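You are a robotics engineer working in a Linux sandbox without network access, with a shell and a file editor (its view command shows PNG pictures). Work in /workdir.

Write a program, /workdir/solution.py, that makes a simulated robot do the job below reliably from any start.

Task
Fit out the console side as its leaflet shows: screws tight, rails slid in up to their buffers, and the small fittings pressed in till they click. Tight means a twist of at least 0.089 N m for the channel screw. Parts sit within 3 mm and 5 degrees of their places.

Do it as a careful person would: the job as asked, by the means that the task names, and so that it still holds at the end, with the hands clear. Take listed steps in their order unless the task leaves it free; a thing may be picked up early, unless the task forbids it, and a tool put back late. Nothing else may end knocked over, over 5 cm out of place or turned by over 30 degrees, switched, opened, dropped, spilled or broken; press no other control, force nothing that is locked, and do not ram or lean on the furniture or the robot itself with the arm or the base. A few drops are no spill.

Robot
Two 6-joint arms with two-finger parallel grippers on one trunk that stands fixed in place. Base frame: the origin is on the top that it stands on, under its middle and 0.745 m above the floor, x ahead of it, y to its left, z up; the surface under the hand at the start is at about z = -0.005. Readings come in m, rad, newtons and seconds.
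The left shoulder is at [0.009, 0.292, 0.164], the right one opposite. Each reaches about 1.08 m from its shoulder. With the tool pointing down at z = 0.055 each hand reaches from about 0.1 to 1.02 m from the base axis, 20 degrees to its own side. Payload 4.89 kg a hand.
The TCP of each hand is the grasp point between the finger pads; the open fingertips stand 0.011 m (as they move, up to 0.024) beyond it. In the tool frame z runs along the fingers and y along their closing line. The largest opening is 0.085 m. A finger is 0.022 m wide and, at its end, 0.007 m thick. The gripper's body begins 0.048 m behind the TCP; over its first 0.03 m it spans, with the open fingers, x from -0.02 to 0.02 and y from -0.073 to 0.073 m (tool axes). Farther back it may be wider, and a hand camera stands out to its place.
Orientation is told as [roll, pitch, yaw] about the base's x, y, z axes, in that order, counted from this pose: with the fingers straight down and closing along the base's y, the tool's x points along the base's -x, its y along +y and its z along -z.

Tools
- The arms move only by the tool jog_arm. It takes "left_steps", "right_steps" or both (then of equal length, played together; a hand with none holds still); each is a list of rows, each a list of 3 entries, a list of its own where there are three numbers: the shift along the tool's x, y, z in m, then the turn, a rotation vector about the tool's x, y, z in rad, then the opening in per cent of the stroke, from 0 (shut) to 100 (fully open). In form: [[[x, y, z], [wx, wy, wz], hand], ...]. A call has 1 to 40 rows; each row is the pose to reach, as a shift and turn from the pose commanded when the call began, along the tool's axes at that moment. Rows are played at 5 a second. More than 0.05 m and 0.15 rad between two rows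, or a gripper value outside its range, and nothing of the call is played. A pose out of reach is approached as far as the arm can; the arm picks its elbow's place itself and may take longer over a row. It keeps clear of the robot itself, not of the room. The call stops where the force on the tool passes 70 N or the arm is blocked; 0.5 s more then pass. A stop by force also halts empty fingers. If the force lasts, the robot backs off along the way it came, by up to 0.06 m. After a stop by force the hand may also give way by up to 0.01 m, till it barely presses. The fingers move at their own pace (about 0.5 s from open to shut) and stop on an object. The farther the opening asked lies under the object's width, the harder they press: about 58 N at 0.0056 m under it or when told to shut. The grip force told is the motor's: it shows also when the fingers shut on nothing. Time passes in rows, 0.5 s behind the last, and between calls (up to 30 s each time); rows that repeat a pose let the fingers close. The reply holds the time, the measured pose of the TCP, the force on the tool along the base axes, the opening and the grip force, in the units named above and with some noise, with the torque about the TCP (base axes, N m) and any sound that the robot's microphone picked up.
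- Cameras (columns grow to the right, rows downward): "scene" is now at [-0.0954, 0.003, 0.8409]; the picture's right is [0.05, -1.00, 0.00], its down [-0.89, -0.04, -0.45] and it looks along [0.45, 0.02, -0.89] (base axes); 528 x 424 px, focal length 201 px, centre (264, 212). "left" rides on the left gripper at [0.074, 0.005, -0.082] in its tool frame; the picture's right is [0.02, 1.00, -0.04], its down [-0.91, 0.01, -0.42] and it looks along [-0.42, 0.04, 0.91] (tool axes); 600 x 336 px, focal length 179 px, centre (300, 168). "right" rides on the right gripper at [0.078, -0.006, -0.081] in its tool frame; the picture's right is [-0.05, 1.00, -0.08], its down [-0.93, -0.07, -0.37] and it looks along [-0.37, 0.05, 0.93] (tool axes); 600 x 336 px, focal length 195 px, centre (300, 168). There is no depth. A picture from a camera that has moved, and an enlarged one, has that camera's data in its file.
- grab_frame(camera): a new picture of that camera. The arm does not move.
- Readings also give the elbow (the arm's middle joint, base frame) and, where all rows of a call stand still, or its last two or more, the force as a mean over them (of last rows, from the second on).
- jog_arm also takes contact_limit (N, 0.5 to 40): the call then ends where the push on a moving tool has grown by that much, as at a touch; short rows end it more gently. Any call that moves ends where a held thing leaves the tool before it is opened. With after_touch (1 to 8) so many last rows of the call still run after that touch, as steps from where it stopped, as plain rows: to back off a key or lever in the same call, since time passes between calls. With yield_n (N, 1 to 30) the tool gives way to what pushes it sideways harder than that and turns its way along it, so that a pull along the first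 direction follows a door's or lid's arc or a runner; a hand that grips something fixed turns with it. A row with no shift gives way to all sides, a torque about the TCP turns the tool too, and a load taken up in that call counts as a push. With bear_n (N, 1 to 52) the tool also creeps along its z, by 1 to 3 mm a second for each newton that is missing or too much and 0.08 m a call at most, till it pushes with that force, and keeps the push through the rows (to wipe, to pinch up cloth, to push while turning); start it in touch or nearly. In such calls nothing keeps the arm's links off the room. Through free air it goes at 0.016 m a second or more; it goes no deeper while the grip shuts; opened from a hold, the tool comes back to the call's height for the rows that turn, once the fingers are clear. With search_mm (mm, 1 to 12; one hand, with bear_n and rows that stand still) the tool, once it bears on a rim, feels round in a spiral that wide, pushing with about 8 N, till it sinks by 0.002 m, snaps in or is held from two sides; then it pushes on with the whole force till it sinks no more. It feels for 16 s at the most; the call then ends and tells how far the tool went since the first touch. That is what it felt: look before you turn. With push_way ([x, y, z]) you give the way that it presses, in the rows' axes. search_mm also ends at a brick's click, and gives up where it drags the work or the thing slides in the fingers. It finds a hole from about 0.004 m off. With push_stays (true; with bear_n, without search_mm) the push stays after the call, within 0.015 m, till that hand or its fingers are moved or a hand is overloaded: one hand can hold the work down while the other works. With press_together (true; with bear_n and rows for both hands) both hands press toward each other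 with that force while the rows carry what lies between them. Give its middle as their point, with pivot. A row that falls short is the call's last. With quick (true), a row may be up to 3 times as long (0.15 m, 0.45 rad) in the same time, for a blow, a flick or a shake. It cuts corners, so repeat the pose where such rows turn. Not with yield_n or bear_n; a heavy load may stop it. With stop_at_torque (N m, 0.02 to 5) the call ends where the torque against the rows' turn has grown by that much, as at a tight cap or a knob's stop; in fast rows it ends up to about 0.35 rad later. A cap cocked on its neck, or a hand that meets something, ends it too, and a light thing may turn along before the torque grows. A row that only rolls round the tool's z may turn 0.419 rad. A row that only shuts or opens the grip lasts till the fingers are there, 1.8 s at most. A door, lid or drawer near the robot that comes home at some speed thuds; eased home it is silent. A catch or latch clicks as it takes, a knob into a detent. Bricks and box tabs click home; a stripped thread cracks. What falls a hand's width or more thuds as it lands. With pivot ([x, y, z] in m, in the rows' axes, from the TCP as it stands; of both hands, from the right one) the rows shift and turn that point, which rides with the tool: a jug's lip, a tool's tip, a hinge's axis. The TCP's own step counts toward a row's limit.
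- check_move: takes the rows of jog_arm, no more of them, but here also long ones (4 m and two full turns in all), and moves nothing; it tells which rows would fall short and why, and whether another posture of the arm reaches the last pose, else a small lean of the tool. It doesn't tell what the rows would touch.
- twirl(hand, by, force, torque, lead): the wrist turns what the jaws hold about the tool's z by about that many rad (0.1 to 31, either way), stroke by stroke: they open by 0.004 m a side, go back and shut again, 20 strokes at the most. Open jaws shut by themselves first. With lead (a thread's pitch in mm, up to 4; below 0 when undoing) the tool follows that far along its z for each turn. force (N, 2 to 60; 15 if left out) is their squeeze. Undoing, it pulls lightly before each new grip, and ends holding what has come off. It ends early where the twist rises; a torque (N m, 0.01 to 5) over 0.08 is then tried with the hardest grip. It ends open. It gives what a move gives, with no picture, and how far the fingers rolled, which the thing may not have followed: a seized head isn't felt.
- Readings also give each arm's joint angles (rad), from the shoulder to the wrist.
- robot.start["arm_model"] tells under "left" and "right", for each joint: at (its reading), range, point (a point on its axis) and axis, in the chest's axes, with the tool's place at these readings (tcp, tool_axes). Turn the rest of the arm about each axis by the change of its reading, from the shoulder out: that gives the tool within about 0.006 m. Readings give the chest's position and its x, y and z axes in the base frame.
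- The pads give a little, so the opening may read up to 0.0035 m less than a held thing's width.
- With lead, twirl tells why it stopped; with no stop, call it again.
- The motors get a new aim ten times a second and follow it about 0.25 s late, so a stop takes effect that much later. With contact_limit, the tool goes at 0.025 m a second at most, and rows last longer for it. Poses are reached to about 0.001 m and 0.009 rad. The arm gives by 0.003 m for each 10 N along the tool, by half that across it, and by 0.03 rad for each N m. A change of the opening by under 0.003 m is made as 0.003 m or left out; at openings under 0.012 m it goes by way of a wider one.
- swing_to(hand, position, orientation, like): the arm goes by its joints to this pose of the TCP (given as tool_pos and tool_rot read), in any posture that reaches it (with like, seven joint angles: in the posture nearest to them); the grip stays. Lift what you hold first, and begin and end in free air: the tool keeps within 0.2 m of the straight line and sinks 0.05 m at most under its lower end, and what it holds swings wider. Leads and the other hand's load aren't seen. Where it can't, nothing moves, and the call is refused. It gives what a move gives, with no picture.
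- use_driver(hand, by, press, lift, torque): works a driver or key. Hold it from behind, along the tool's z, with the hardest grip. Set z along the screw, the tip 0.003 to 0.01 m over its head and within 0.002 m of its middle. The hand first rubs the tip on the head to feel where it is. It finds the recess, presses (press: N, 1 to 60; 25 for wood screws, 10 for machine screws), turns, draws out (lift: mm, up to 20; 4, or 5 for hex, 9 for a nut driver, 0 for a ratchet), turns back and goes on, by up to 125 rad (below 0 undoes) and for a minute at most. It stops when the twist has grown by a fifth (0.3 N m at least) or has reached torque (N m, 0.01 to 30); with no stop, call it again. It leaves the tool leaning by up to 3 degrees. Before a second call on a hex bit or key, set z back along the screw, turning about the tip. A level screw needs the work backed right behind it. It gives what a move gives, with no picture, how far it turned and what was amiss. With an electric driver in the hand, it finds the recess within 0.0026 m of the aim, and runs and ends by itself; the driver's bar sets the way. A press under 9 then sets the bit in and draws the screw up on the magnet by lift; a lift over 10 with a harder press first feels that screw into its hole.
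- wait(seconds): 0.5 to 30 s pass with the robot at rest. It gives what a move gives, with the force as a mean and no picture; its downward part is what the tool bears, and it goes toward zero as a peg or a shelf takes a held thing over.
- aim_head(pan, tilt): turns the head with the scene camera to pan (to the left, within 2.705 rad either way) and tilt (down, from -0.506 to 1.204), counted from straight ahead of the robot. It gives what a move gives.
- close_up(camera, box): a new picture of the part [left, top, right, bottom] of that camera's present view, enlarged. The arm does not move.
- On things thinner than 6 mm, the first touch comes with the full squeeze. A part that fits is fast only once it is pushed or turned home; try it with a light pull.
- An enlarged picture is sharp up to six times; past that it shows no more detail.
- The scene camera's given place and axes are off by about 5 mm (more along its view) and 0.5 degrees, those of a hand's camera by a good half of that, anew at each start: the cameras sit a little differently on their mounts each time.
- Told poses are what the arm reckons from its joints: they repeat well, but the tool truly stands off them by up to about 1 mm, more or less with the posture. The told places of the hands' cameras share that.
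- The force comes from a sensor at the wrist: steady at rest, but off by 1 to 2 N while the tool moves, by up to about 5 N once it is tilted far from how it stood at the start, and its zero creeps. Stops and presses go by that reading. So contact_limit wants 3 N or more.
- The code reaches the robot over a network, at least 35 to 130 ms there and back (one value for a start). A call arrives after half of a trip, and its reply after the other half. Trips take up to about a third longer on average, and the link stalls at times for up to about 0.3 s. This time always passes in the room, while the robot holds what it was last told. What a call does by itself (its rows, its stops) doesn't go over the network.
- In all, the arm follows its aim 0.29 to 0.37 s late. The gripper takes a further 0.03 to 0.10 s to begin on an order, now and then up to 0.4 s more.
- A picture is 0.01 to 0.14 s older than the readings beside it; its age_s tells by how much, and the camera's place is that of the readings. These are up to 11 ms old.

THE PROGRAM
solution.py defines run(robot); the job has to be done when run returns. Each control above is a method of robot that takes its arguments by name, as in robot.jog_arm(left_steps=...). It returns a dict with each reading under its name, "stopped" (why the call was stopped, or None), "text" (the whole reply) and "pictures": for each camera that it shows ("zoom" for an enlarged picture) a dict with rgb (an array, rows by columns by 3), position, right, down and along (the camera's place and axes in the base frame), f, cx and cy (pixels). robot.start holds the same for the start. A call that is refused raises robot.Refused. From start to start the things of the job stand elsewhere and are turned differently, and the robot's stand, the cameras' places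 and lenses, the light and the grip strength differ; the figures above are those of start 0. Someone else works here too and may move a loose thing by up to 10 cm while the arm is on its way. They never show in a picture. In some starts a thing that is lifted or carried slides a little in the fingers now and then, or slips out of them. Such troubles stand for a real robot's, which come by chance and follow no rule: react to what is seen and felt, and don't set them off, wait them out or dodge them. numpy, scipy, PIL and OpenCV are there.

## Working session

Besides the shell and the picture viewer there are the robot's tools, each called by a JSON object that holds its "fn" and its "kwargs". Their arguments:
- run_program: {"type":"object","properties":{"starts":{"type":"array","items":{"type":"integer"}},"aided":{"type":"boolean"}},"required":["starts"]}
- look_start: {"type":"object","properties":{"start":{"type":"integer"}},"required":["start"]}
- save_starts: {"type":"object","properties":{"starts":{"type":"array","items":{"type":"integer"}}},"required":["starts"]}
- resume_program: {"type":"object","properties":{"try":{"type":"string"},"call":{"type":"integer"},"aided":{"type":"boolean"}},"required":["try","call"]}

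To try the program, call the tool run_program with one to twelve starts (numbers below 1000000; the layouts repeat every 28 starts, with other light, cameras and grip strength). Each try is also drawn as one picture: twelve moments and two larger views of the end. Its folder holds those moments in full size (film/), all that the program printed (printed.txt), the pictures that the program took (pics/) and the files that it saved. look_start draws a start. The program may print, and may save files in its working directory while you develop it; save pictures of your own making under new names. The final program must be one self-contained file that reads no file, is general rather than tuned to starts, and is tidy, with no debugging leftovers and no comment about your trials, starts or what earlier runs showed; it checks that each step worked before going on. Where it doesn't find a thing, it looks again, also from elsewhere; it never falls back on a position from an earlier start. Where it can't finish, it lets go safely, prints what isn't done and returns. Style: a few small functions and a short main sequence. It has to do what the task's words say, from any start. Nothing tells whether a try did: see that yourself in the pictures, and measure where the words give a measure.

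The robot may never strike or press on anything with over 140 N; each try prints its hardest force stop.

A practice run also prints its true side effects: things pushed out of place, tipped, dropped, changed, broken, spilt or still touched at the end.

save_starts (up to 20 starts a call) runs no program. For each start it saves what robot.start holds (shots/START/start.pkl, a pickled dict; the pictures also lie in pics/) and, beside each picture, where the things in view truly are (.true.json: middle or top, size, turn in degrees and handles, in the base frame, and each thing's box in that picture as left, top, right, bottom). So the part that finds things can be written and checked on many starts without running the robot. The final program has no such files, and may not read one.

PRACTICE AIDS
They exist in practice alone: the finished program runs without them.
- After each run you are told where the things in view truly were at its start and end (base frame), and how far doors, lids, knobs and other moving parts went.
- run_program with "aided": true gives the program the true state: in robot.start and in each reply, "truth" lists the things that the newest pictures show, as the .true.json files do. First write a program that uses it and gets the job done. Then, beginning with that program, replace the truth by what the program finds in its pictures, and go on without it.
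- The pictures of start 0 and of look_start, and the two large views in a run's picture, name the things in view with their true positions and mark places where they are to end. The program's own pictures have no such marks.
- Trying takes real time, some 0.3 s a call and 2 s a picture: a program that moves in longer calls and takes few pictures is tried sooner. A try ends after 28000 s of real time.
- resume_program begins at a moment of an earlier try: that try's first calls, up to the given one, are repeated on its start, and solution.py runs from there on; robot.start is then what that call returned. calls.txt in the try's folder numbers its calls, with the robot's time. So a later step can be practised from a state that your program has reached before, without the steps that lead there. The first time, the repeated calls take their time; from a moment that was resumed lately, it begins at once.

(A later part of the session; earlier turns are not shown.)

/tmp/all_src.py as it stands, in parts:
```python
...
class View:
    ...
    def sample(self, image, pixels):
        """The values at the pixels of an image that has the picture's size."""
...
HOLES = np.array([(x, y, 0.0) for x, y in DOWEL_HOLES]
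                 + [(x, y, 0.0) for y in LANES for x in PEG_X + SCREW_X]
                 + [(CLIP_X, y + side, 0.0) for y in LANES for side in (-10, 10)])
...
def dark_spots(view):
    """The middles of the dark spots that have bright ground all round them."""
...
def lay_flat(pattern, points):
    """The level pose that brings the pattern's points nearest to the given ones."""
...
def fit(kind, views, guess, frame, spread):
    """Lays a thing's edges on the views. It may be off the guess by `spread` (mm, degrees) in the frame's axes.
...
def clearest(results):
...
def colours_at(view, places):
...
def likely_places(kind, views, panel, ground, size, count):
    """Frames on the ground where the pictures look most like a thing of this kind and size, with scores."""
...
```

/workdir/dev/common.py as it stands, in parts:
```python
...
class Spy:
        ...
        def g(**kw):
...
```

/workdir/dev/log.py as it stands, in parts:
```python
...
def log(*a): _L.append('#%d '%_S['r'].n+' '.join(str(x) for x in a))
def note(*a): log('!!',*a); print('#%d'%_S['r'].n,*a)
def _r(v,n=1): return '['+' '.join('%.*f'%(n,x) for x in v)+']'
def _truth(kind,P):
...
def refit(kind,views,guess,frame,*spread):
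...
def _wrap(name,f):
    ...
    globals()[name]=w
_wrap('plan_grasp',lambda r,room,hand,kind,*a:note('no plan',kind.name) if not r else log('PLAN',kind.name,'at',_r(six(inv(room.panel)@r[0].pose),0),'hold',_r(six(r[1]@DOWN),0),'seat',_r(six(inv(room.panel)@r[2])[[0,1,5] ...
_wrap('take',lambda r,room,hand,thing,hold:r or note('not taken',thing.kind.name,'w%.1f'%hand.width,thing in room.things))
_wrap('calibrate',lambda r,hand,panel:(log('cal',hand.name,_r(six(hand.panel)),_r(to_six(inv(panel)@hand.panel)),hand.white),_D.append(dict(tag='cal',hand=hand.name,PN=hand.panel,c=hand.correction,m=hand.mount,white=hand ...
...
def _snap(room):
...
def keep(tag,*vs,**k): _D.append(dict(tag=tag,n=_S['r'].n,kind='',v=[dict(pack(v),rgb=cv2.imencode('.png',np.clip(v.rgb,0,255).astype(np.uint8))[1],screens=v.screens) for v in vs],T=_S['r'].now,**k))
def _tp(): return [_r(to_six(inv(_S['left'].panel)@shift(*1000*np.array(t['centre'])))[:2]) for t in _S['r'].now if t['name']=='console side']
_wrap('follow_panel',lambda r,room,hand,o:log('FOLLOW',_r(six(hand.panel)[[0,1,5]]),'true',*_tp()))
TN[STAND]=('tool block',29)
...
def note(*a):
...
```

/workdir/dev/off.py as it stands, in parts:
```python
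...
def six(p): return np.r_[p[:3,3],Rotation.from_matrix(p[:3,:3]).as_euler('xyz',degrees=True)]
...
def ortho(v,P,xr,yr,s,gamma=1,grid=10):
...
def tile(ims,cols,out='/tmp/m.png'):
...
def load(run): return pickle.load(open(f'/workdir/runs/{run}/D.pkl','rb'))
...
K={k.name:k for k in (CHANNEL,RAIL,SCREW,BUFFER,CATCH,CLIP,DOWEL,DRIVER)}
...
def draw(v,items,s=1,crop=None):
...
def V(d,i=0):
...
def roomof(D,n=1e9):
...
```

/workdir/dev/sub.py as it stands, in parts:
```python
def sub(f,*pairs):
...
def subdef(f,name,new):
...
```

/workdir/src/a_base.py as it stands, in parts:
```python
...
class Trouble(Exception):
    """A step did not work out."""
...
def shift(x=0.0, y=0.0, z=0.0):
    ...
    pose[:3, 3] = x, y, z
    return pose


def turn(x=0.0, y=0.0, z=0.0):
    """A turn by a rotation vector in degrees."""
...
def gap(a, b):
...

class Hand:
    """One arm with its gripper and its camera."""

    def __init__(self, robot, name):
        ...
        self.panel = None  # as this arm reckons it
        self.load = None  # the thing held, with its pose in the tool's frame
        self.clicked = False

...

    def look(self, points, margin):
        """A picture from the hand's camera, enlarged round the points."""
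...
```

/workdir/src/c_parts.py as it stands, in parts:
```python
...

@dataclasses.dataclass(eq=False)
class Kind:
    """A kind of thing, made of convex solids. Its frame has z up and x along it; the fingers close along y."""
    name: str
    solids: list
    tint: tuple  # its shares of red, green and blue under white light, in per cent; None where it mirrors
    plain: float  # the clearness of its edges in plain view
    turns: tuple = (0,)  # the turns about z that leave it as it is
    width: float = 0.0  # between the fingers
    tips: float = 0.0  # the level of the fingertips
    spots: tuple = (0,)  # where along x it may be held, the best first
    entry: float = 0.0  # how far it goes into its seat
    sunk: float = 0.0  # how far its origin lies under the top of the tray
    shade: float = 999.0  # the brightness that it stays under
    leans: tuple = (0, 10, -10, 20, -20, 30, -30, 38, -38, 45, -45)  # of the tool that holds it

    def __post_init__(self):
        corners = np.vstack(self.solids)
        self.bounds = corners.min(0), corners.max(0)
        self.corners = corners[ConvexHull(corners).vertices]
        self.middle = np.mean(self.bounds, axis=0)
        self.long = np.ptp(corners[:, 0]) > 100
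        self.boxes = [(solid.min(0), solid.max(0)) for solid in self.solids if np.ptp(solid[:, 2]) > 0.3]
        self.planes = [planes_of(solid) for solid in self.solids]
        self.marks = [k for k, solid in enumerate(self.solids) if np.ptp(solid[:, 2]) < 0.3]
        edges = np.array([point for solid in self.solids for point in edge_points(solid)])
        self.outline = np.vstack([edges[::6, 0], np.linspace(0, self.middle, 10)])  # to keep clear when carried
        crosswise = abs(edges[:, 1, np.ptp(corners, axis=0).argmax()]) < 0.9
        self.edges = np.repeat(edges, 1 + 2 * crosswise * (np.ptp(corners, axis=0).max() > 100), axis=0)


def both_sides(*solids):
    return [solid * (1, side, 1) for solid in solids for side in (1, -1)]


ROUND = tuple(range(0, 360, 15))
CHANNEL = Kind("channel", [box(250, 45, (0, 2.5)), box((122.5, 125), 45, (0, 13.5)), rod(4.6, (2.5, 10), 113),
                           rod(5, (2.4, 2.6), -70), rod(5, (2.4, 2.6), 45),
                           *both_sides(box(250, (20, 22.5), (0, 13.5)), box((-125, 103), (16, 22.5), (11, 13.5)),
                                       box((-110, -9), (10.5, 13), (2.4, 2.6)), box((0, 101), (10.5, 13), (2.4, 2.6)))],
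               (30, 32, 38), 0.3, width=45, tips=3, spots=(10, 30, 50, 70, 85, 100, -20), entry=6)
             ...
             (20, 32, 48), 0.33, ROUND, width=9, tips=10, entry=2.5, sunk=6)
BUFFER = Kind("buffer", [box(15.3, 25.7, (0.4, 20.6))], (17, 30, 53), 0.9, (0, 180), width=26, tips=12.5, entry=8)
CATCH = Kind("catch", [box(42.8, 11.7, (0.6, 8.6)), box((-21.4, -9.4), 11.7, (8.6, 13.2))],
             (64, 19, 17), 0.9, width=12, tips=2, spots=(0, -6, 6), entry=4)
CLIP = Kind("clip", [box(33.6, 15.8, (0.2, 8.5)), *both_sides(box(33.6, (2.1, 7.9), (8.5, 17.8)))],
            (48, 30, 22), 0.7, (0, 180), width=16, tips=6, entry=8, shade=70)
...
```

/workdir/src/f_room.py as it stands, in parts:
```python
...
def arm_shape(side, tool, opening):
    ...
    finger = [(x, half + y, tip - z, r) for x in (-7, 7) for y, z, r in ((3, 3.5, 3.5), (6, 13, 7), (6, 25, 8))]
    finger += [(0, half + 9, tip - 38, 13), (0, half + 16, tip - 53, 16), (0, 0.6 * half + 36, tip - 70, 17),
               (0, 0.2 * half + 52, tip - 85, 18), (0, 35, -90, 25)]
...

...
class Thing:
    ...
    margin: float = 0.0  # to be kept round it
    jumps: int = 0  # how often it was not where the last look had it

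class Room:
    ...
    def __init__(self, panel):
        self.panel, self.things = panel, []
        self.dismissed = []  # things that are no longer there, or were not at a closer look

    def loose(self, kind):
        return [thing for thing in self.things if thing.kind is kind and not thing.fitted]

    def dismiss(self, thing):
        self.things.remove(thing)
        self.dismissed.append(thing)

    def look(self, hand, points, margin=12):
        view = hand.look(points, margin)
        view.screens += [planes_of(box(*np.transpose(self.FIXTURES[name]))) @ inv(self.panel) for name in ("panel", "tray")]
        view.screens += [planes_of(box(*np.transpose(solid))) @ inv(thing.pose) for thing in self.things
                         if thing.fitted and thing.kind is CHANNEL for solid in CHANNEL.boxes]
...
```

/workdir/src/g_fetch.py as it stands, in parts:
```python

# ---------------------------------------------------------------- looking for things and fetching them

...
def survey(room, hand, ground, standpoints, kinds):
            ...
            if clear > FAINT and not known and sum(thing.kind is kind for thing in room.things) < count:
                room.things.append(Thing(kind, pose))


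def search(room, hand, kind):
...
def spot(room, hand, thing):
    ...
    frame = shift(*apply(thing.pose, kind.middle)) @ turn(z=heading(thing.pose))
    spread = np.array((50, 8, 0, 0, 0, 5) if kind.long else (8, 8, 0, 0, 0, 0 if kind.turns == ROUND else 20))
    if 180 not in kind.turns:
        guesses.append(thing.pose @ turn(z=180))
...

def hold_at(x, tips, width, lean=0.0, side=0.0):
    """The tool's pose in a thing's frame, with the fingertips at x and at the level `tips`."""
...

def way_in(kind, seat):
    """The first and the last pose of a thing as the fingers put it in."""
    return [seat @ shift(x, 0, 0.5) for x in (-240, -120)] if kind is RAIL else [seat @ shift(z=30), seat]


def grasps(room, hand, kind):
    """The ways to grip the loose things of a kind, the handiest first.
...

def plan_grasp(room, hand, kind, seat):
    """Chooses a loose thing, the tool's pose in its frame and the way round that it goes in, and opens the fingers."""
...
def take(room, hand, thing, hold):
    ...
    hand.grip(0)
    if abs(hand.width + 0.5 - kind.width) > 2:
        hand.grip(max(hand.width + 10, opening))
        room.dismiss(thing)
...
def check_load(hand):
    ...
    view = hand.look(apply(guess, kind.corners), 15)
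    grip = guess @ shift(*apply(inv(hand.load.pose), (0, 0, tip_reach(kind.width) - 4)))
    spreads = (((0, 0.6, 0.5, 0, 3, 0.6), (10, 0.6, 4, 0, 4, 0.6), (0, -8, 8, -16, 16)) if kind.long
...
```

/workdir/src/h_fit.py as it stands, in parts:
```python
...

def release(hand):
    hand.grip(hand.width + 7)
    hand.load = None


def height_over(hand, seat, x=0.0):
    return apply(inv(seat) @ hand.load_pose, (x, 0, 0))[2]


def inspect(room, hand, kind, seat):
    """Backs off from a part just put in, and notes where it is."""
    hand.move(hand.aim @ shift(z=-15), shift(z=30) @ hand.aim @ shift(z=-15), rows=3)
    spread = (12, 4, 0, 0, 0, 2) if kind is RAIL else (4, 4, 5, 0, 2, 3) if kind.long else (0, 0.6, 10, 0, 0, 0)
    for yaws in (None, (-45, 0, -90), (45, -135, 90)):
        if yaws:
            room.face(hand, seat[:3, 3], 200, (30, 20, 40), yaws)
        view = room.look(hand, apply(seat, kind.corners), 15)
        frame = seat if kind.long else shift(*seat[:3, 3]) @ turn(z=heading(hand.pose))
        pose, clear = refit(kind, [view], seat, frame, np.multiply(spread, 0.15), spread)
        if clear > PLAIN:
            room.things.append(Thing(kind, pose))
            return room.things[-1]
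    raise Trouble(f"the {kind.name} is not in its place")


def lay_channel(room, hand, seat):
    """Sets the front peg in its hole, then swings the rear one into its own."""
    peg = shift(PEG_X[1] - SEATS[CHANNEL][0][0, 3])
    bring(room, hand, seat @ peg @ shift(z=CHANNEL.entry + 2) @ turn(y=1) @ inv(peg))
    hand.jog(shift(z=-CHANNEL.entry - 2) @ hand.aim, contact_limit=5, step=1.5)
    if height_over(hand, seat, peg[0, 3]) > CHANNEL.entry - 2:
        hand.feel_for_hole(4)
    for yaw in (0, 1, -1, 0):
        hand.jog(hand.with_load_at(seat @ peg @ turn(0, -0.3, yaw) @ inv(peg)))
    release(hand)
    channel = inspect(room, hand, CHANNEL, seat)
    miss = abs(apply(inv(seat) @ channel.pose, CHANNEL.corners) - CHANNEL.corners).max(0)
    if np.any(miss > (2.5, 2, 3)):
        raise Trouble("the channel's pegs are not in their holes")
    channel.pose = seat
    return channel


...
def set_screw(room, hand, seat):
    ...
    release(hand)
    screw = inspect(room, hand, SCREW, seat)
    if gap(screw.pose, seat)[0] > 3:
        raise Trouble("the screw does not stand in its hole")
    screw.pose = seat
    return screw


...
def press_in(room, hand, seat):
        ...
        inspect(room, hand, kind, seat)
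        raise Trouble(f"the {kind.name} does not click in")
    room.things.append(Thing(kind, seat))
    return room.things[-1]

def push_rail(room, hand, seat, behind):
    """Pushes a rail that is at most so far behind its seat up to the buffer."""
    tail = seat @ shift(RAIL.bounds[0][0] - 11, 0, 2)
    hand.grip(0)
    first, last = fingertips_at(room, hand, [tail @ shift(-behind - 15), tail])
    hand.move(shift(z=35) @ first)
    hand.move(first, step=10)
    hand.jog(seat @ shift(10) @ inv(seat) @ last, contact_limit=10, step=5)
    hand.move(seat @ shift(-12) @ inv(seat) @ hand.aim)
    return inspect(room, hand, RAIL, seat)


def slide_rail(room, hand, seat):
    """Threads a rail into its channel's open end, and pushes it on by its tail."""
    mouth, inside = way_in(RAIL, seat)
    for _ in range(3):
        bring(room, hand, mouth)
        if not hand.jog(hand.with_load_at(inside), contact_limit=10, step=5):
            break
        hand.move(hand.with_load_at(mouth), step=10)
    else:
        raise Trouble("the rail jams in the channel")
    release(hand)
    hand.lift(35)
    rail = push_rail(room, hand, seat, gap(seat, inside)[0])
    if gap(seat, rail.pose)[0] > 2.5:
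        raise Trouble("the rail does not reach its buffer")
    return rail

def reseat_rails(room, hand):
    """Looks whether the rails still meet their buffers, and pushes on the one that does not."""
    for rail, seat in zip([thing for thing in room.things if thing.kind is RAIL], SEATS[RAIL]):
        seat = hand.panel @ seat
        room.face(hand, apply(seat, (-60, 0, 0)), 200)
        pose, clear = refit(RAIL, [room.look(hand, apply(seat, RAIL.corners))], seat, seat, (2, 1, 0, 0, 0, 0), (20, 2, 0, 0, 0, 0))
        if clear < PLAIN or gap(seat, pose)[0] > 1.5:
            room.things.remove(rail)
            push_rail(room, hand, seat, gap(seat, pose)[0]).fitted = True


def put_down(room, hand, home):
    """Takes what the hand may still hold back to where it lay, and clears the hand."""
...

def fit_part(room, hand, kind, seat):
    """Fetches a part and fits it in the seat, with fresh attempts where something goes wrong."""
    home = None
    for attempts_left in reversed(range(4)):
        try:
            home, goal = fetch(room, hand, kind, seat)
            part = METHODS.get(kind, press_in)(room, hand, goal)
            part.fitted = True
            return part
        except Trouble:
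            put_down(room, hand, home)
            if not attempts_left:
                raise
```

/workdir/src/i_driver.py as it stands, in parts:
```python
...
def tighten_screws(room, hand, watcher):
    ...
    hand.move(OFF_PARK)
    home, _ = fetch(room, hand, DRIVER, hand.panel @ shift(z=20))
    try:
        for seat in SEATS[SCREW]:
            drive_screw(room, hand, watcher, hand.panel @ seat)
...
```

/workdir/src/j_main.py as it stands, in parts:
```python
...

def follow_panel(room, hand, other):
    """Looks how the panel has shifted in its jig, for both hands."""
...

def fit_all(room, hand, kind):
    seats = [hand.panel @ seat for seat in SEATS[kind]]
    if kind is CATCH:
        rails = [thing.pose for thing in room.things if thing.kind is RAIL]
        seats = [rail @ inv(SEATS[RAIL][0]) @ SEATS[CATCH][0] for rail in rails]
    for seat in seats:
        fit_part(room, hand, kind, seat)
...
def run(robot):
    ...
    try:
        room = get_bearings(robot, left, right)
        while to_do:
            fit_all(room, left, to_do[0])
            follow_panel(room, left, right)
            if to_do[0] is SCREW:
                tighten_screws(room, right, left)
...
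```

View /tmp/m.png

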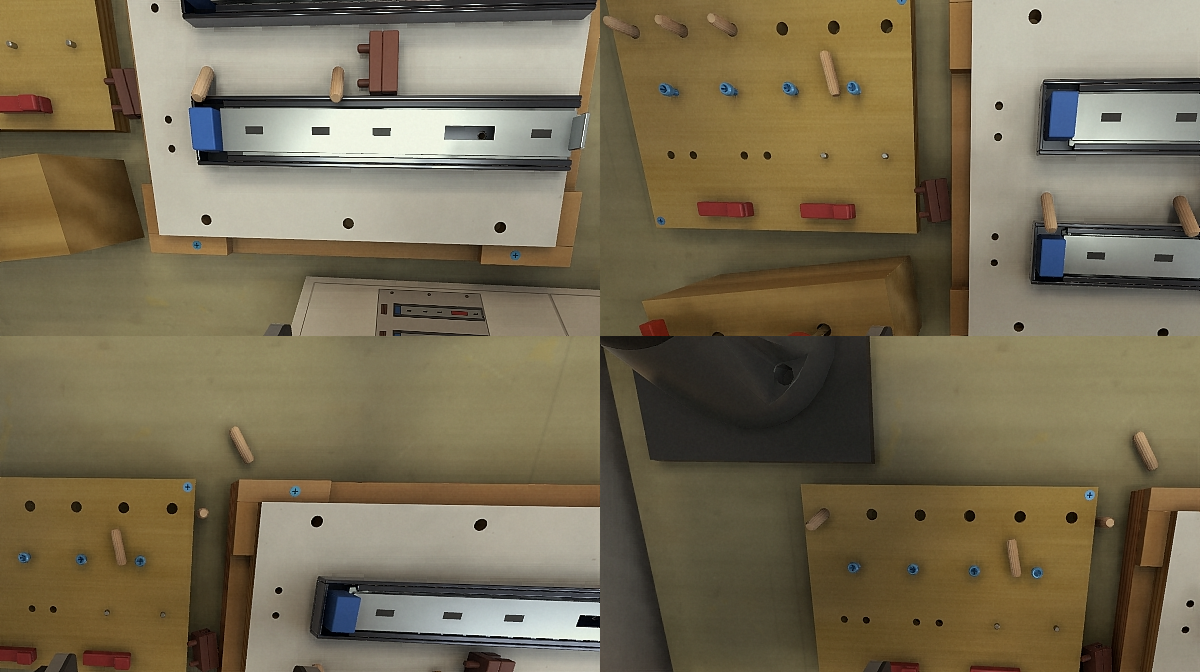

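```bash
cd /workdir && cp -r src /tmp/src_before_recovery && mkdir -p bak && cp -r src bak/src_ctx6a && cat > /tmp/e.py <<'E'
exec(open('dev/sub.py').read())
# ---- parts
sub('c_parts.py',('[box(15.3, 25.7, (0.4, 20.6))]','[box(15.3, 25.7, (0.4, 20.6))]'),
 ('box((-21.4, -9.4), 11.7, (8.6, 13.2))],','box((-21.4, -9.4), 11.7, (8.6, 13.2)), box(29, 6.8, (-3.8, 0.6))],'),
 ('''*both_sides(box(33.6, (2.1, 7.9), (8.5, 17.8)))],''','''*both_sides(box(33.6, (2.1, 7.9), (8.5, 17.8))),
                     rod(4.6, (-7.5, 0.2), -10), rod(4.6, (-7.5, 0.2), 10)],'''),
 ('''        self.long =''','''        self.size = norm(np.ptp(corners, axis=0))
        self.end_for_end = shift(*self.middle) @ turn(y=180) @ shift(*-self.middle)
        self.long ='''))
# ---- room
sub('f_room.py',('''    finger += [(0, half + 9,''','''    finger += [(x, half + 3, tip - 1, 1) for x in (-10, 10)]
    finger += [(0, half + 9,'''),
('''    jumps: int''','''    stray: bool = False  # it has fallen, or was put aside
    jumps: int'''),
('''        self.dismissed = []  # things that are no longer there, or were not at a closer look
''','''        self.dismissed = []  # things that are no longer there, or were not at a closer look
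        self.socket = None  # the pose from which the last thing was drawn
        self.lost = None  # the point near which a thing has got out of sight
        self.lookouts = []  # poses of the left hand, each with its view as the present step began
'''),
('''for name in ("panel", "tray")]''','''
                         for name in ("jig", "panel", "tray")]'''),('@ inv(self.panel) \n','@ inv(self.panel)\n'))
sub('a_base.py',('''    def look(self, points, margin):''','''    def glance(self):
        return View(self.robot.grab_frame(camera=self.name)["pictures"][self.name], self.correction)

    def look(self, points, margin):'''),
('''        self.load = None  # the thing held, with its pose in the tool's frame
''','''        self.load = None
'''),
('''class Hand:''','''@dataclasses.dataclass
class Load:
    kind: object
    pose: np.ndarray  # in the tool's frame
    width: float
    home: np.ndarray  # the pose that it was taken from


class Hand:'''))
s=open('src/g_fetch.py').read()
i=s.index('def hold_at'); head,tail=s[:i],s[i:]
open('src/g_look.py','w').write(head.replace('looking for things and fetching them','looking for things').rstrip('\n')+'\n')
import os; os.remove('src/g_fetch.py')
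open('src/h_fetch.py','w').write('\n\n# ---------------------------------------------------------------- fetching things\n\n'+tail)
subdef('g_look.py','search','''def changes(room, hand, kind):
    """Points at which something new has turned up since the step began, the likeliest first."""
    x, y = np.meshgrid(np.arange(-520, 560, 1.5), np.arange(-300, 300, 1.5))
    places = np.array([apply(room.panel, np.dstack([x, y, 0 * x + z])) for z in range(-38, 26, 7)])
    scores, hand.opening = np.zeros(places.shape[:3], np.float32), STROKE
    for tool, before in room.lookouts:
        room.travel(hand, tool)
        now = hand.glance()
        for score, level in zip(scores, places):
            a, b = colours_at(before, level), colours_at(now, level)
            contrast = abs(a - b).sum(2) / ((a + b).sum(2) + 60) * now.shows(now.project(level), 4)
            contrast = cv2.morphologyEx(contrast, cv2.MORPH_OPEN, np.ones((3, 3))) ** 2
            score += cv2.GaussianBlur(contrast / (contrast + 0.06 ** 2), (0, 0), kind.size / 12)
    best, level = scores.max(0), scores.argmax(0)
    known = [apply(thing.pose, kind.middle) for thing in room.things + room.dismissed if thing.kind is kind]

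    def promise(peak):
        point = places[level[peak]][peak]
        explained = any(norm(point - middle) < kind.size / 3 + 5 for middle in known)
        return best[peak] * (0.4 if explained else 1) / (1 + norm((point - room.lost)[:2]) / 300)

    peaks = map(tuple, np.argwhere((best > 0.1) & (best == cv2.dilate(best, np.ones((int(kind.size),) * 2)))))
    return [places[level[peak]][peak] for peak in sorted(peaks, key=promise, reverse=True)]


def postures(kind):
    """Turns in steps of 45 degrees that leave a thing looking different each."""
    shapes = {}
    for yaw, pitch, spin in itertools.product(range(0, 360, 45), range(0, 181, 45), range(0, 360, 90)):
        posture = turn(z=yaw) @ turn(y=pitch) @ turn(z=spin) @ shift(*-kind.middle)
        shapes.setdefault(frozenset(map(tuple, np.round(apply(posture, kind.corners) + 0.0123, 1))), posture)
    return list(shapes.values())


def any_pose(room, kind, views, point):
    """The pose and clearness of a thing that lies anyhow about a point, and is none of those known."""
    if kind.long:
        grounds = [((-600, -400, -500), (500, 400, z)) for z in (RACK_TOP, -12, 8)]
        places = [place for ground in grounds
                  for place, _ in likely_places(kind, views, room.panel, ground, np.ptp(kind.bounds, axis=0), 5)]
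        guesses, spread = [place @ turn(z=a) for place in places for a in (0, 180)], (15, 6, 10, 12, 7, 4)
    else:
        guesses, spread = [shift(*point) @ posture for posture in postures(kind)], 3 * (3 + kind.size / 10,) + (20, 20, 20)

    def fits(poses, share):
        found = [fit(kind, views, pose, pose @ shift(*kind.middle), np.multiply(spread, share)) for pose in poses]
        others = [apply(thing.pose, kind.middle) for thing in room.things if thing.kind is kind]
        return sorted((result for result in found
                       if all(norm(apply(result[0], kind.middle) - other) > 0.7 * kind.width for other in others)),
                      key=lambda result: -result[1])

    best = fits(guesses, 1)[:5]
    return clearest(best + fits([pose for pose, _ in best], 0.4))


def locate(room, hand, kind, point):
    """Looks at a point from three sides. Gives the pose and clearness of the thing that lies there."""
    views = []
    for tilts, yaws in (((22, 12), (0, -30, 30)), ((-22, -12), (0, -30, 30)), ((25, -25, 12), (-90, -60, 90))):
        if room.face(hand, point, 140 + 0.7 * kind.size, tilts, yaws):
            views.append(room.look(hand, point + box(*3 * [kind.size + 20]) * (1, 1, 0.2)))
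    pose, clear = any_pose(room, kind, views, point) if len(views) > 1 else (None, 0.0)
    if clear > PLAIN and kind is BUFFER and shows_hole(room, hand, pose):
        pose = pose @ kind.end_for_end
    return pose, clear


def shows_hole(room, hand, pose):
    """Whether a buffer at this pose has its hole in what would be its top."""
    top = pose @ shift(z=BUFFER.bounds[1][2])
    toward = np.degrees(np.arctan2(-top[1, 2], -top[0, 2]))
    tilt, yaw = (40, toward) if abs(toward + 30) < 90 else (-40, toward % 360 - 180)
    room.face(hand, top[:3, 3], 160, *([] if top[2, 2] > 0.7 else [(tilt, 0.6 * tilt), (yaw, yaw - 30, yaw + 30)]))
    view = room.look(hand, apply(pose, BUFFER.corners))
    middle, round_it = (colours_at(view, apply(top, rod(diameter, (0,)))).mean() for diameter in (1.5, 10))
    return abs(np.log(middle / round_it)) > 0.15


def note_stray(room, kind, pose):
    """Notes a thing that was found again, resting on its ground, with y level if it is round."""
    if kind is DOWEL and pose[2, 2] < 0:
        pose = pose @ kind.end_for_end
    if kind.turns == ROUND:
        pose = pose @ turn(z=np.degrees(np.arctan2(pose[2, 1], pose[2, 0])))
    afloat = room.clearance(np.c_[apply(pose, kind.corners), 0 * kind.corners[:, 0]])
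    room.things.append(Thing(kind, shift(z=-afloat * (abs(afloat) < 2)) @ pose, stray=True))
    room.lost = None


def find_stray(room, hand, kind):
    found = []
    for point in changes(room, hand, kind)[:4] + [room.lost]:
        found.append(locate(room, hand, kind, point))
        if found[-1][1] > 0.8:
            break
    pose, clear = clearest(found)
    room.lost = None
    if clear > PLAIN:
        note_stray(room, kind, pose)


def search(room, hand, kind):
    """Looks for a thing that got lost, and from one place after another till a loose one of the kind is known."""
    ground, pairs = (RACK, OVER_RACK) if kind.long else (Room.FIXTURES["tray"], OVER_TRAY)
    for _ in range(2):
        if room.lost is not None:
            find_stray(room, hand, kind)
        for standpoints in pairs:
            if not room.loose(kind):
                survey(room, hand, ground, standpoints, [kind])
        if room.loose(kind):
            return
        room.dismissed.clear()
        room.lost = apply(room.panel, (*pairs[0][0], ground[1][2]))
    raise Trouble(f"no {kind.name} is to be seen")
''')
sub('g_look.py',('''    spread = np.array((50, 8, 0, 0, 0, 5) if kind.long else (8, 8, 0, 0, 0, 0 if kind.turns == ROUND else 20))
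    if 180 not in kind.turns:''','''    spins_unseen = kind.turns == ROUND and abs(thing.pose[2, 2]) > 0.95
    spread = np.array((50, 8, 0, 0, 0, 5) if kind.long else (8, 8, 0, 0, 0, 0 if spins_unseen else 20))
    if 180 not in kind.turns and not thing.stray:'''))
# ---- fetch
subdef('h_fetch.py','way_in','''def way_in(kind, seat):
    """The first and the last pose of a thing as the fingers put it in."""
    if kind is RAIL:
        return [seat @ shift(x, 0, 0.5) for x in (-240, -120)]
    return [shift(z=z) @ seat for z in (30, 0 if kind.long else 0.4 * kind.entry - 1)]
''')
subdef('h_fetch.py','grasps','''@dataclasses.dataclass(eq=False)
class Grasp:
    cost: float
    thing: Thing
    pose: np.ndarray  # the thing's, turned as suits the hold
    hold: np.ndarray  # the tool's pose in the thing's frame
    width: float
    opening: float
    square: bool = True  # the pads lie flat on the thing, so that it keeps its posture


def usual_grasps(thing):
    """Grasps from above. The last ones are for a thing close to the robot's foot: with the pads' corners, and from wide open."""
    kind = thing.kind
    for (choice, x), rise, lean, side in itertools.product(
            enumerate(kind.spots), (0, 3), kind.leans, (0,) if 180 in kind.turns else (0, 180)):
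        camera_low = max(0, (lean if side else -lean) - 20)
        cost = abs(lean) + 3 * camera_low + 6 * choice + 8 * rise
        ways = [(cost, hold_at(x, kind.tips + rise, kind.width, lean, side), kind.width + 10)]
        if abs(lean) > 20 and not (rise or camera_low):
            corner = hold_at(x + 5 * np.sign(lean), kind.tips - 1, kind.width, lean, side)
            ways += [(cost + 500, corner, kind.width + 10), (cost + 1000, corner, STROKE)]
        for (cost, hold, opening), spin in itertools.product(ways, kind.turns):
            yield Grasp(cost, thing, thing.pose @ turn(z=spin), hold, kind.width, opening)


def odd_grasps(room, thing):
    """Grasps of a thing that lies anyhow or in a tight spot: along any level axis, from low down, near the pads' corners."""
    kind = thing.kind
    for pose in [thing.pose] + [thing.pose @ kind.end_for_end] * (kind is DOWEL):
        for (choice, axis), side in itertools.product(enumerate([*pose[:3, :3].T, *room.panel[:3, :2].T]), (1, -1)):
            if abs(axis[2]) > 0.4:
                continue
            axis, nub = side * axis, apply(pose, (0, 0, kind.tips + 4))
            span = (apply(pose, kind.corners) - nub) @ axis
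            frame = (shift(*nub + axis * (span.max() + span.min()) / 2) @ turn(z=np.degrees(np.arctan2(-axis[0], axis[1])))
                     @ turn(x=np.degrees(np.arcsin(axis[2]))))
            width, square = np.ptp(span), choice < 3 or kind.turns == ROUND and abs(axis @ pose[:3, 2]) < 0.07
            for lean, aside, deep in itertools.product((0, 15, -15, 30, -30, 45, -45, 60, 70), (0, 5, -5, 8, -8), (6, 4, 2.5)):
                tool = frame @ turn(y=lean) @ shift(aside, 0, tip_reach(width) - deep) @ DOWN
                cost = 200 + max(lean, -2 * lean) / 2 + 3 * abs(aside) - 8 * deep + 60 * (choice == 2) + 150 * (not square)
                yield Grasp(cost, thing, pose, inv(pose) @ tool, width, width + 8, square)


def grasps(room, hand, kind):
    """The ways to grip the loose things of a kind, the handiest first. A stray one has to go before the others."""
    things = [thing for thing in room.loose(kind) if thing.stray] or room.loose(kind)
    options = []
    for rank, thing in enumerate(sorted(things, key=lambda thing: gap(thing.pose, hand.aim)[0])):
        odd = not kind.long and (thing.stray or kind in (CATCH, CLIP))
        for grasp in [*(usual_grasps(thing) if thing.pose[2, 2] > 0.8 else ()), *(odd_grasps(room, thing) if odd else ())]:
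            yaw = heading(turn(z=40 + 40 * hand.side) @ grasp.pose @ grasp.hold @ DOWN)
            grasp.cost += abs(yaw) / 12 + 3 * rank
            options.append(grasp)
    return sorted(options, key=lambda grasp: grasp.cost)
''')
subdef('h_fetch.py','plan_grasp','''def resting_places(room, kind):
    """Groups of poses to put a stray thing at, the best first: in its socket, or on the free end of the panel."""
    yield [shift(z=kind.sunk / 3) @ room.socket @ turn(z=a) for a in {0, 180, *kind.turns}]
    spins = {CATCH: (90, 270), CLIP: (90, 270), BUFFER: (0, 90, 180, 270)}.get(kind, kind.turns)
    for pitch, y in itertools.product((90, 120, 60, 150, 180), (0, 22, -22)):
        lying = [turn(y=pitch) @ turn(z=spin) @ shift(*-kind.middle) for spin in spins]
        yield [room.panel @ shift(128, y, -apply(pose, kind.corners)[:, 2].min()) @ pose for pose in lying]


def plan_grasp(room, hand, kind, seat):
    """Chooses a grasp and a goal for the thing, and opens the fingers. Tells whether the goal is the seat."""
    goals = [[seat @ turn(z=a) for a in kind.turns]]
    if not kind.long and any(thing.stray for thing in room.loose(kind)):
        goals += resting_places(room, kind)
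    over, options, unfit = shift(*room.panel[:3, 3] + (0, 0, kind.tips + 130)), grasps(room, hand, kind), set()
    for places, grasp in itertools.product(goals, options):
        if grasp in unfit or not grasp.square and places[0][2, 2] > 0.9:
            continue
        tool = grasp.pose @ grasp.hold
        taking = [tool @ shift(z=-70), tool, tool @ shift(z=-70) if grasp.opening == STROKE else shift(z=70) @ tool]
        if any(room.spare(hand, pose, opening, grasp.thing) < 0
               for pose, opening in [(tool, grasp.width)] + [(pose, grasp.opening) for pose in taking]):
            unfit.add(grasp)
            continue
        ways = [[pose @ grasp.hold for pose in way_in(kind, place)] for place in places]
        spares = [min(3, *(room.spare(hand, pose, grasp.width + 6, grasp.thing) for pose in way)) if way[0][2, 2] < -0.2 else -1
                  for way in ways]
        turns = [gap(place, grasp.pose)[1] + 0.1 * abs(heading(turn(z=70 * hand.side) @ way[0] @ DOWN))
                 for place, way in zip(places, ways)]
        best = np.argmin([np.inf if spare < 0 else angle - 40 * spare for spare, angle in zip(spares, turns)])
        if spares[best] < 0:
            continue
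        hub_out, hub_in = (over @ shift(*-pose[:3, 3]) @ pose for pose in (tool, ways[best][0]))
        if abs(hand.width - grasp.opening) > 3:
            hand.grip(grasp.opening)
        if hand.reaches(shift(z=70) @ hand.aim, hub_out, *taking, hub_out, hub_in, *ways[best]):
            grasp.thing.pose, hand.opening = grasp.pose, grasp.opening
            return grasp, places[best], places is goals[0]
    return None, None, False
''')
subdef('h_fetch.py','take','''def take(room, hand, grasp):
    """Closes in on a thing, watching that it stays, and grips it. Tells whether the hand has it."""
    thing, hold, kind = grasp.thing, grasp.hold, grasp.thing.kind
    over = kind.bounds[1][2] - kind.tips
    room.travel(hand, thing.pose @ hold @ shift(z=-over - 45), level=kind.tips + 70)
    for back, tolerance in ((over + 5, 5.0), (0, 2.0)):
        before = thing.pose
        if not spot(room, hand, thing) and not thing.stray:
            room.dismiss(thing)
            return False
        distance, angle = gap(before @ shift(*hold[:3, 3] * kind.long), thing.pose @ shift(*hold[:3, 3] * kind.long))
        if distance > tolerance or angle > (4 if thing.stray else 2) * tolerance:
            thing.jumps += 1
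            if thing.jumps > 2:
                room.dismiss(thing)
            return False
        if back:
            hand.move(thing.pose @ hold @ shift(z=-back), rows=3)
    if hand.jog(thing.pose @ hold, contact_limit=10, step=4) and gap(thing.pose @ hold, hand.pose)[0] > 2.5:
        if thing.stray:
            room.dismiss(thing)
        return False
    hand.grip(grasp.width + 4)
    hand.grip(0)
    room.dismiss(thing)
    if abs(hand.width + 0.3 - grasp.width) > 2 if grasp.square else hand.width < 3:
        hand.grip(max(hand.width + 8, grasp.opening))
        return False
    held = inv(hold)
    held[[0, 2], 3] = apply(inv(hand.pose), thing.pose[:3, 3])[[0, 2]]
    hand.load = Load(kind, held, hand.width, thing.pose)
    if not thing.stray:
        room.socket = thing.pose
    return True
''')
sub('f_room.py',('''        self.things.remove(thing)
        self.dismissed.append(thing)
''','''        self.things.remove(thing)
        if thing.stray:
            self.lost = thing.pose[:3, 3]
        else:
            self.dismissed.append(thing)
'''))
subdef('h_fetch.py','fetch','''def release(hand):
    hand.grip(hand.width + 7)
    hand.load = None


def set_down(room, hand, place):
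    """Lets go of the load in its socket or on a resting place, and looks how it has come to lie."""
    kind = hand.load.kind
    room.travel(hand, hand.with_load_at(shift(z=kind.entry + 12) @ place), step=25)
    hand.jog(hand.with_load_at(shift(z=-1) @ place), contact_limit=5, step=1.5)
    if place[2, 2] > 0.99 and not kind.long:
        hand.feel_for_hole(4)
    release(hand)
    hand.move(hand.aim @ shift(z=-15), shift(z=40) @ hand.aim @ shift(z=-15))
    room.lost = apply(place, kind.middle)
    pose, clear = locate(room, hand, kind, room.lost)
    if clear > PLAIN:
        note_stray(room, kind, pose)


def fetch(room, hand, kind, seat):
    """Takes a thing for the seat, first moving it if it cannot be held as it lies. Gives the pose that it is to get."""
    for _ in range(12):
        search(room, hand, kind)
        grasp, goal, seated = plan_grasp(room, hand, kind, seat)
        if not grasp:
            for thing in room.loose(kind):
                room.dismiss(thing)
            break
        if not take(room, hand, grasp):
            hand.move(hand.aim @ shift(z=-30))
            continue
        room.lost = hand.pose[:3, 3]
        draw_out(hand)
        if seated:
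            return goal
        set_down(room, hand, goal)
    raise Trouble(f"the {kind.name} cannot be gripped")
''')
sub('h_fetch.py',('abs(hand.width + 0.5 - kind.width) > 2:\n        raise','abs(hand.width - hand.load.width) > 2:\n        raise'),('tip_reach(kind.width) - 4','tip_reach(hand.width) - 4'))
# ---- fit
subdef('h_fit.py','release','')
sub('h_fit.py',('''"""Backs off from a part just put in, and notes where it is."""''','''"""Backs off from a part just put in, and gives its pose."""'''),
('''            room.things.append(Thing(kind, pose))
            return room.things[-1]
    raise''','''            return pose
    raise'''),
('''    channel = inspect(room, hand, CHANNEL, seat)
    miss = abs(apply(inv(seat) @ channel.pose, CHANNEL.corners)''','''    miss = abs(apply(inv(seat) @ inspect(room, hand, CHANNEL, seat), CHANNEL.corners)'''),
('''    channel.pose = seat
    return channel
''',''),
('''    screw = inspect(room, hand, SCREW, seat)
    if gap(screw.pose, seat)[0] > 3:''','''    if gap(inspect(room, hand, SCREW, seat), seat)[0] > 3.5:'''),
('''    screw.pose = seat
    return screw
''',''),
('''        inspect(room, hand, kind, seat)
        raise Trouble(f"the {kind.name} does not click in")
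    room.things.append(Thing(kind, seat))
    return room.things[-1]
''','''        raise Trouble(f"the {kind.name} does not click in")
'''))
subdef('h_fit.py','push_rail','''def push_rail(room, hand, seat, behind):
    """Pushes a rail that is at most so far behind its seat up to the buffer."""
    tail = seat @ shift(RAIL.bounds[0][0] - 11, 0, 2)
    for force in (10, 20, 35):
        hand.grip(0)
        first, last = fingertips_at(room, hand, [tail @ shift(-behind - 15), tail @ shift(-2)])
        room.travel(hand, shift(z=35) @ first, level=60)
        hand.move(first, step=10)
        hand.jog(seat @ shift(12) @ inv(seat) @ last, contact_limit=force, step=5)
        hand.move(seat @ shift(-12) @ inv(seat) @ hand.aim)
        behind = -apply(inv(seat), inspect(room, hand, RAIL, seat)[:3, 3])[0]
        if behind < 1.5:
            return
    raise Trouble("the rail does not reach its buffer")
''')
subdef('h_fit.py','slide_rail','''def slide_rail(room, hand, seat):
    """Threads a rail into its channel's open end, and pushes it on by its tail."""
    mouth, inside = way_in(RAIL, seat)
    for y, z in ((0, 0), (-1.5, 0), (1.5, 0), (0, -1), (0, 1.5)):
        start = mouth @ shift(0, y, z)
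        bring(room, hand, start)
        if not hand.jog(hand.with_load_at(start @ shift(25)), hand.with_load_at(inside), contact_limit=10, step=5):
            break
        hand.move(hand.with_load_at(start), step=10)
    else:
        raise Trouble("the rail jams in the channel")
    release(hand)
    hand.lift(35)
    push_rail(room, hand, seat, gap(seat, inside)[0])
''')
subdef('h_fit.py','reseat_rails','''def reseat_rails(room, hand):
    """Looks whether the rails still meet their buffers, and pushes on one that does not."""
    for seat in hand.panel @ SEATS[RAIL]:
        room.face(hand, apply(seat, (-40, 0, 0)), 200)
        view = room.look(hand, apply(seat, RAIL.corners))
        pose, clear = refit(RAIL, [view], seat, seat, (2, 1, 0, 0, 0, 0), (20, 2, 0, 0, 0, 0))
        behind = -apply(inv(seat), pose[:3, 3])[0] if clear > PLAIN else 20
        if behind > 1:
            push_rail(room, hand, seat, behind)
''')
subdef('h_fit.py','put_down','''def clear_hand(room, hand):
    """Takes what the hand still holds back to where it lay. Fingers that have lost their load open low over the panel."""
    hand.settle()
    hand.aim = hand.pose
    if room.lost is not None:
        room.lost = at_height(hand.pose, room.panel[2, 3])[:3, 3]
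    if hand.load and hand.width > 3:
        set_down(room, hand, hand.load.home)
    elif hand.load:
        hand.load = None
        room.travel(hand, shift(*apply(room.panel, (120, 0, 70))) @ turn(z=-45 * hand.side) @ DOWN, level=100)
        hand.grip(STROKE)
    else:
        hand.move(hand.aim @ shift(z=-30))
''')
subdef('h_fit.py','fit_part','''def fit_part(room, hand, kind, seat):
    """Fetches a part and fits it in the seat, with fresh attempts where something goes wrong."""
    for attempts_left in reversed(range(6)):
        try:
            goal = fetch(room, hand, kind, seat)
            METHODS.get(kind, press_in)(room, hand, goal)
            room.things.append(Thing(kind, goal, fitted=True))
            room.lost = None
            return
        except Trouble:
            clear_hand(room, hand)
            if not attempts_left:
                raise
''')
sub('i_driver.py',('''    home, _ = fetch(room, hand, DRIVER, hand.panel @ shift(z=20))
''','''    fetch(room, hand, DRIVER, hand.panel @ shift(z=20))
    home, room.lost = hand.load.home, None
'''))
subdef('j_main.py','follow_panel','''def follow_panel(room, hand, other, view):
    """Notes for both hands how the panel has shifted in its jig."""
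    spots = view.on_level(dark_spots(view), room.panel[2, 3])
    holes, seen = np.nonzero(norm(apply(room.panel, HOLES)[:, None] - spots, axis=2) < 5)
    if len(holes) >= 4:
        drift = inv(room.panel) @ lay_flat(HOLES[holes], spots[seen])
        for thing in room.things:
            if thing.fitted:
                thing.pose = room.panel @ drift @ inv(room.panel) @ thing.pose
        room.panel = hand.panel = hand.panel @ drift
        other.panel = other.panel @ drift


def take_stock(room, hand, other):
    """Takes the pictures that will tell what has changed if a thing gets lost, and follows the panel."""
    room.lookouts, hand.opening = [], STROKE
    for x, y in ((190, 50), (185, -80), (0, -20)):
        if room.face(hand, apply(room.panel, (x, y, 0)), 260):
            room.lookouts.append((hand.aim, hand.glance()))
    follow_panel(room, hand, other, hand.look(apply(room.panel, HOLES), 8))
''')
subdef('j_main.py','fit_all','''def fit_all(room, hand, kind):
    for seat in hand.panel @ SEATS[kind]:
        fit_part(room, hand, kind, seat)
    for thing in room.loose(kind):
        room.dismiss(thing)
''')
sub('j_main.py',('''        room = get_bearings(robot, left, right)
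''','''        room = get_bearings(robot, left, right)
        take_stock(room, left, right)
'''),('''            follow_panel(room, left, right)
''','''            take_stock(room, left, right)
'''))
sub('dev/log.py',('''_wrap('plan_grasp',lambda r,room,hand,kind,*a:note('no plan',kind.name) if not r else log('PLAN',kind.name,'at',_r(six(inv(room.panel)@r[0].pose),0),'hold',_r(six(r[1]@DOWN),0),'seat',_r(six(inv(room.panel)@r[2])[[0,1,5]],0)))''',
'''def _p(P):
    P=inv(_S['left'].panel)@P; return _r([*P[:3,3],np.degrees(np.arccos(np.clip(P[2,2],-1,1))),np.degrees(np.arctan2(P[1,2],P[0,2])) if abs(P[2,2])<.999 else heading(P)],0)
_wrap('plan_grasp',lambda r,room,hand,kind,*a:note('no plan',kind.name) if not r[0] else log('PLAN',kind.name,'at',_p(r[0].pose),'tool',_p(r[0].pose@r[0].hold@DOWN),'c%.0f w%.0f'%(r[0].cost,r[0].width),'goal',_p(r[1]),'tool',_p(r[1]@r[0].hold@DOWN)))
def _ap(r,room,kind,views,point):
    log('LOCATE',kind.name,'%.2f'%r[1],*([] if r[0] is None else [_p(r[0]),_truth(kind,r[0])])); keep('any',*views,what=kind.name,point=point,P=r[0],q=r[1]); _snap(room)
_wrap('any_pose',_ap)
_wrap('shows_hole',lambda r,*a:log('hole',r))
_wrap('changes',lambda r,room,*a:log('CHANGES',*[_r(apply(inv(room.panel),p),0) for p in r[:4]]))'''),
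("lambda r,room,hand,thing,hold:r or note('not taken',thing.kind.name,'w%.1f'%hand.width,thing in room.things)","lambda r,room,hand,g:r or note('not taken',g.thing.kind.name,'w%.1f'%hand.width,g.thing in room.things)"),
("lambda r,room,hand,o:log('FOLLOW'","lambda r,room,hand,*o:log('FOLLOW'"))
E
python3 /tmp/e.py && cat > dev/t6.py <<'E'
# every first part of a kind is dropped once on its way
_tr=Room.travel; _drop={}
def travel(room,hand,goal,level=75.,step=35.):
    if hand.load and _drop.get(hand.load.kind,0)>0 and _S.pop('armed',0):
        _drop[hand.load.kind]-=1; rng=_S['rng']; path=in_steps([hand.aim]+room.way(hand,goal,level),25); k=rng.integers(1,len(path)-1)
        rows=[hand.row(p) for p in path[:k+3]]
        for r in rows[k:]: r[2]=100*(hand.load.width+12)/85
        hand.reply=hand.robot.jog_arm(**{hand.name+'_steps':rows}); hand.aim=hand.pose; hand.lift(25); hand.grip(0); log('DROP',hand.load.kind.name,_p(path[k])); _S['notes']=99
        raise Trouble('dropped')
    return _tr(room,hand,goal,level,step)
Room.travel=travel
def trial(robot):
    L,R=Hand(robot,'left'),Hand(robot,'right'); room=get_bearings(robot,L,R); take_stock(room,L,R)
    _S['rng']=np.random.default_rng(int(room.panel[0,3]*100)); _drop.update(DROPS)
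    for kind in KINDS:
        for seat in (L.panel@SEATS[kind])[:DROPS.get(kind,9) if kind not in (CHANNEL,RAIL,BUFFER) else 9]:
            n=robot.n; _S['armed']=1; was=_drop.get(kind,0)
            try: fit_part(room,L,kind,seat); r='ok'
            except Trouble as t: r='FAIL '+str(t)[:30]; room.lost=None; L.load=None; room.things=[t for t in room.things if not t.stray]
            if was or r!='ok': print(kind.name,n,robot.n-n,r,end='; ')
            if robot.n>2500: return
        take_stock(room,L,R)
E
cat > /tmp/c.py <<'E'
KINDS=[CHANNEL,SCREW,BUFFER,CLIP,DOWEL]; DROPS={SCREW:2,BUFFER:1,CLIP:1,DOWEL:2}
E
./build.sh dev/log.py /tmp/c.py dev/t6.py
cat > /tmp/a.py <<'E'
exec(open('dev/off.py').read())
print({k.name:len(postures(k)) for k in (SCREW,BUFFER,CATCH,CLIP,DOWEL,DRIVER)})
D=load('047_start2'); room=roomof(D,330); S=[d for d in D if d['tag']=='drop']
class H:
    side=1; aim=room.panel@shift(0,0,200); width=20
    def grip(o): pass
    def reaches(*a): return True
def p(P): P=inv(room.panel)@P; return np.round([*P[:3,3],np.degrees(np.arccos(np.clip(P[2,2],-1,1))),np.degrees(np.arctan2(P[1,2],P[0,2]))])
ims=[]
for i,pt in ((0,(180,15,-25)),(1,(-17,5,4)),(2,(7,12,9))):
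    d=S[i]; k=K[d['what']]; t=time.time(); vs=[V(d,j) for j in (0,2,3)]; P,q=any_pose(room,k,vs,apply(room.panel,pt)); print(k.name,p(P),q,time.time()-t)
    ims+=[draw(vs[1],[(k,P)],s=3,crop=(300,240))]
    note_stray(room,k,P); room.socket=d['home']; t=time.time(); g,goal,seated=plan_grasp(room,H,k,room.panel@SEATS[k][0])
    print(g and (p(g.pose@g.hold@DOWN),round(g.cost),g.width,p(goal),p(goal@g.hold@DOWN)),seated,time.time()-t); room.things.pop()
tile(ims,3)
room=roomof(D,320); g,goal,seated=plan_grasp(room,H,CATCH,room.panel@SEATS[CATCH][0]); print(g and (p(g.pose@g.hold@DOWN),round(g.cost),g.width))
E
python3 /tmp/a.py
```

```text
{'screw': 26, 'buffer': 28, 'catch': 112, 'clip': 56, 'dowel': 13, 'driver': 28}
clip [ 189.   12.  -26.  117. -172.] 0.6824583702509488 26.188620805740356
None False 0.30745887756347656
clip [-15.   4.   8.  88. 179.] 0.6435687691828784 25.209526300430298
(array([-19.,   4.,  26.,   2.,  -1.]), 219, np.float64(25.30000000000001), array([123.,   0.,   8.,  90.,  -0.]), array([128.,  -0.,  25.,   1., -90.])) False 0.49750351905822754
dowel [ 6.  4.  2. 46. 95.] 1.9939034038894143 5.393829107284546
(array([  6.,  11.,  33.,  30., -85.]), 175, np.float64(7.900000000000002), array([-110.,  107.,  -12.,    0.,    0.]), array([-127.,  107.,   14.,   76.,  180.])) True 0.08604955673217773
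(array([270.,  21.,  -2.,   0.,   0.]), 175, np.float64(42.80169873200002))
```

View /tmp/m.png

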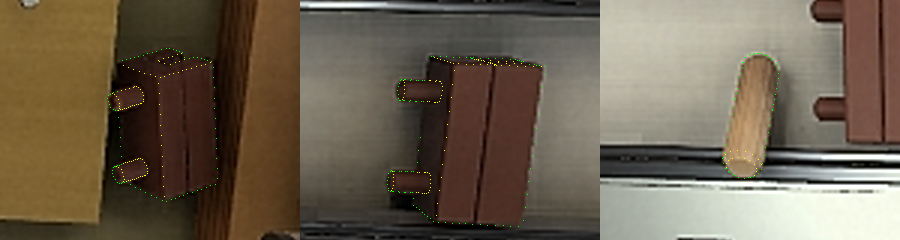

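```bash
cd /workdir && cat > /tmp/a.py <<'E'
exec(open('dev/off.py').read())
D=load('047_start2'); S=[d for d in D if d['tag']=='drop']; PN=S[0]['PN']
# cross-sections: edge positions along u as rays, for several views
import itertools
for v0,lab in ((-30,'mid'),(-105,'corner')):
    print(lab)
    for i,j in ((5,0),(5,1),(6,0),(6,1),(4,1),(7,0),(7,3)):
        v=V(S[i],j); c=apply(inv(PN),v.pose[:3,3]); u=np.arange(135,225,.25)
        pts=apply(PN,np.dstack([*np.meshgrid(u,np.arange(v0-6,v0+6.)),np.full((12,len(u)),-20.)]))
        if not v.shows(v.project(pts)).all(): continue
        a=v.sample(v.rgb,v.project(pts)).mean(0); g=abs(a[4:]-a[:-4]).sum(1)/(a[4:]+a[:-4]).sum(1); g=np.convolve(g,np.ones(3)/3,'same')
        print(c.round(),[float(u[k+2]) for k in range(3,len(g)-3) if g[k]>.05 and g[k]==g[k-3:k+4].max()])
v=V(S[7],0); tile([ortho(v,PN@shift(z=-20),(120,220),(-160,0),3.5),ortho(V(S[6],2),PN@shift(z=-20),(120,220),(-160,0),3.5)],2)
E
python3 /tmp/a.py
```

```text
mid
[  44. -112.  232.] [136.5, 140.75, 159.25, 166.5, 184.5, 186.25, 187.25, 188.5, 189.75, 191.25, 192.75, 213.75, 216.5]
[ 184. -112.  231.] [147.75, 166.0, 167.5, 196.25]
[  73. -110.  231.] [138.75, 157.0, 166.5, 186.75, 190.0, 191.0, 193.5, 216.5]
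[ 213. -111.  231.] [145.25, 148.75, 149.75, 166.0, 170.25, 197.25]
[ 277. -114.  231.] [139.75, 141.75, 143.0, 144.5, 147.0, 148.5, 165.5, 167.25, 169.75, 171.5, 173.5, 174.75, 178.0, 198.75]
corner
[  44. -112.  232.] [159.25, 171.75, 184.25, 187.25, 189.75, 192.5]
[ 184. -112.  231.] [147.75, 149.0, 152.25, 165.5, 167.75, 187.5, 193.25, 196.25]
[  73. -110.  231.] [157.0, 170.25, 178.0, 189.25, 191.0, 193.5]
[ 213. -111.  231.] [145.5, 147.75, 164.25, 166.0, 169.0, 173.75, 187.0, 192.5, 197.0]
[271.  -6. 231.] [139.75, 144.5, 147.5, 161.0, 165.75, 167.0, 168.75, 169.75, 171.25, 172.25, 173.25, 174.75, 177.75, 198.5, 212.25, 220.0]
[ 277. -114.  231.] [139.75, 142.25, 144.5, 161.0, 166.25, 169.0, 170.25, 171.75, 174.0, 175.25, 179.5, 184.75, 190.5, 194.5, 198.75]
```

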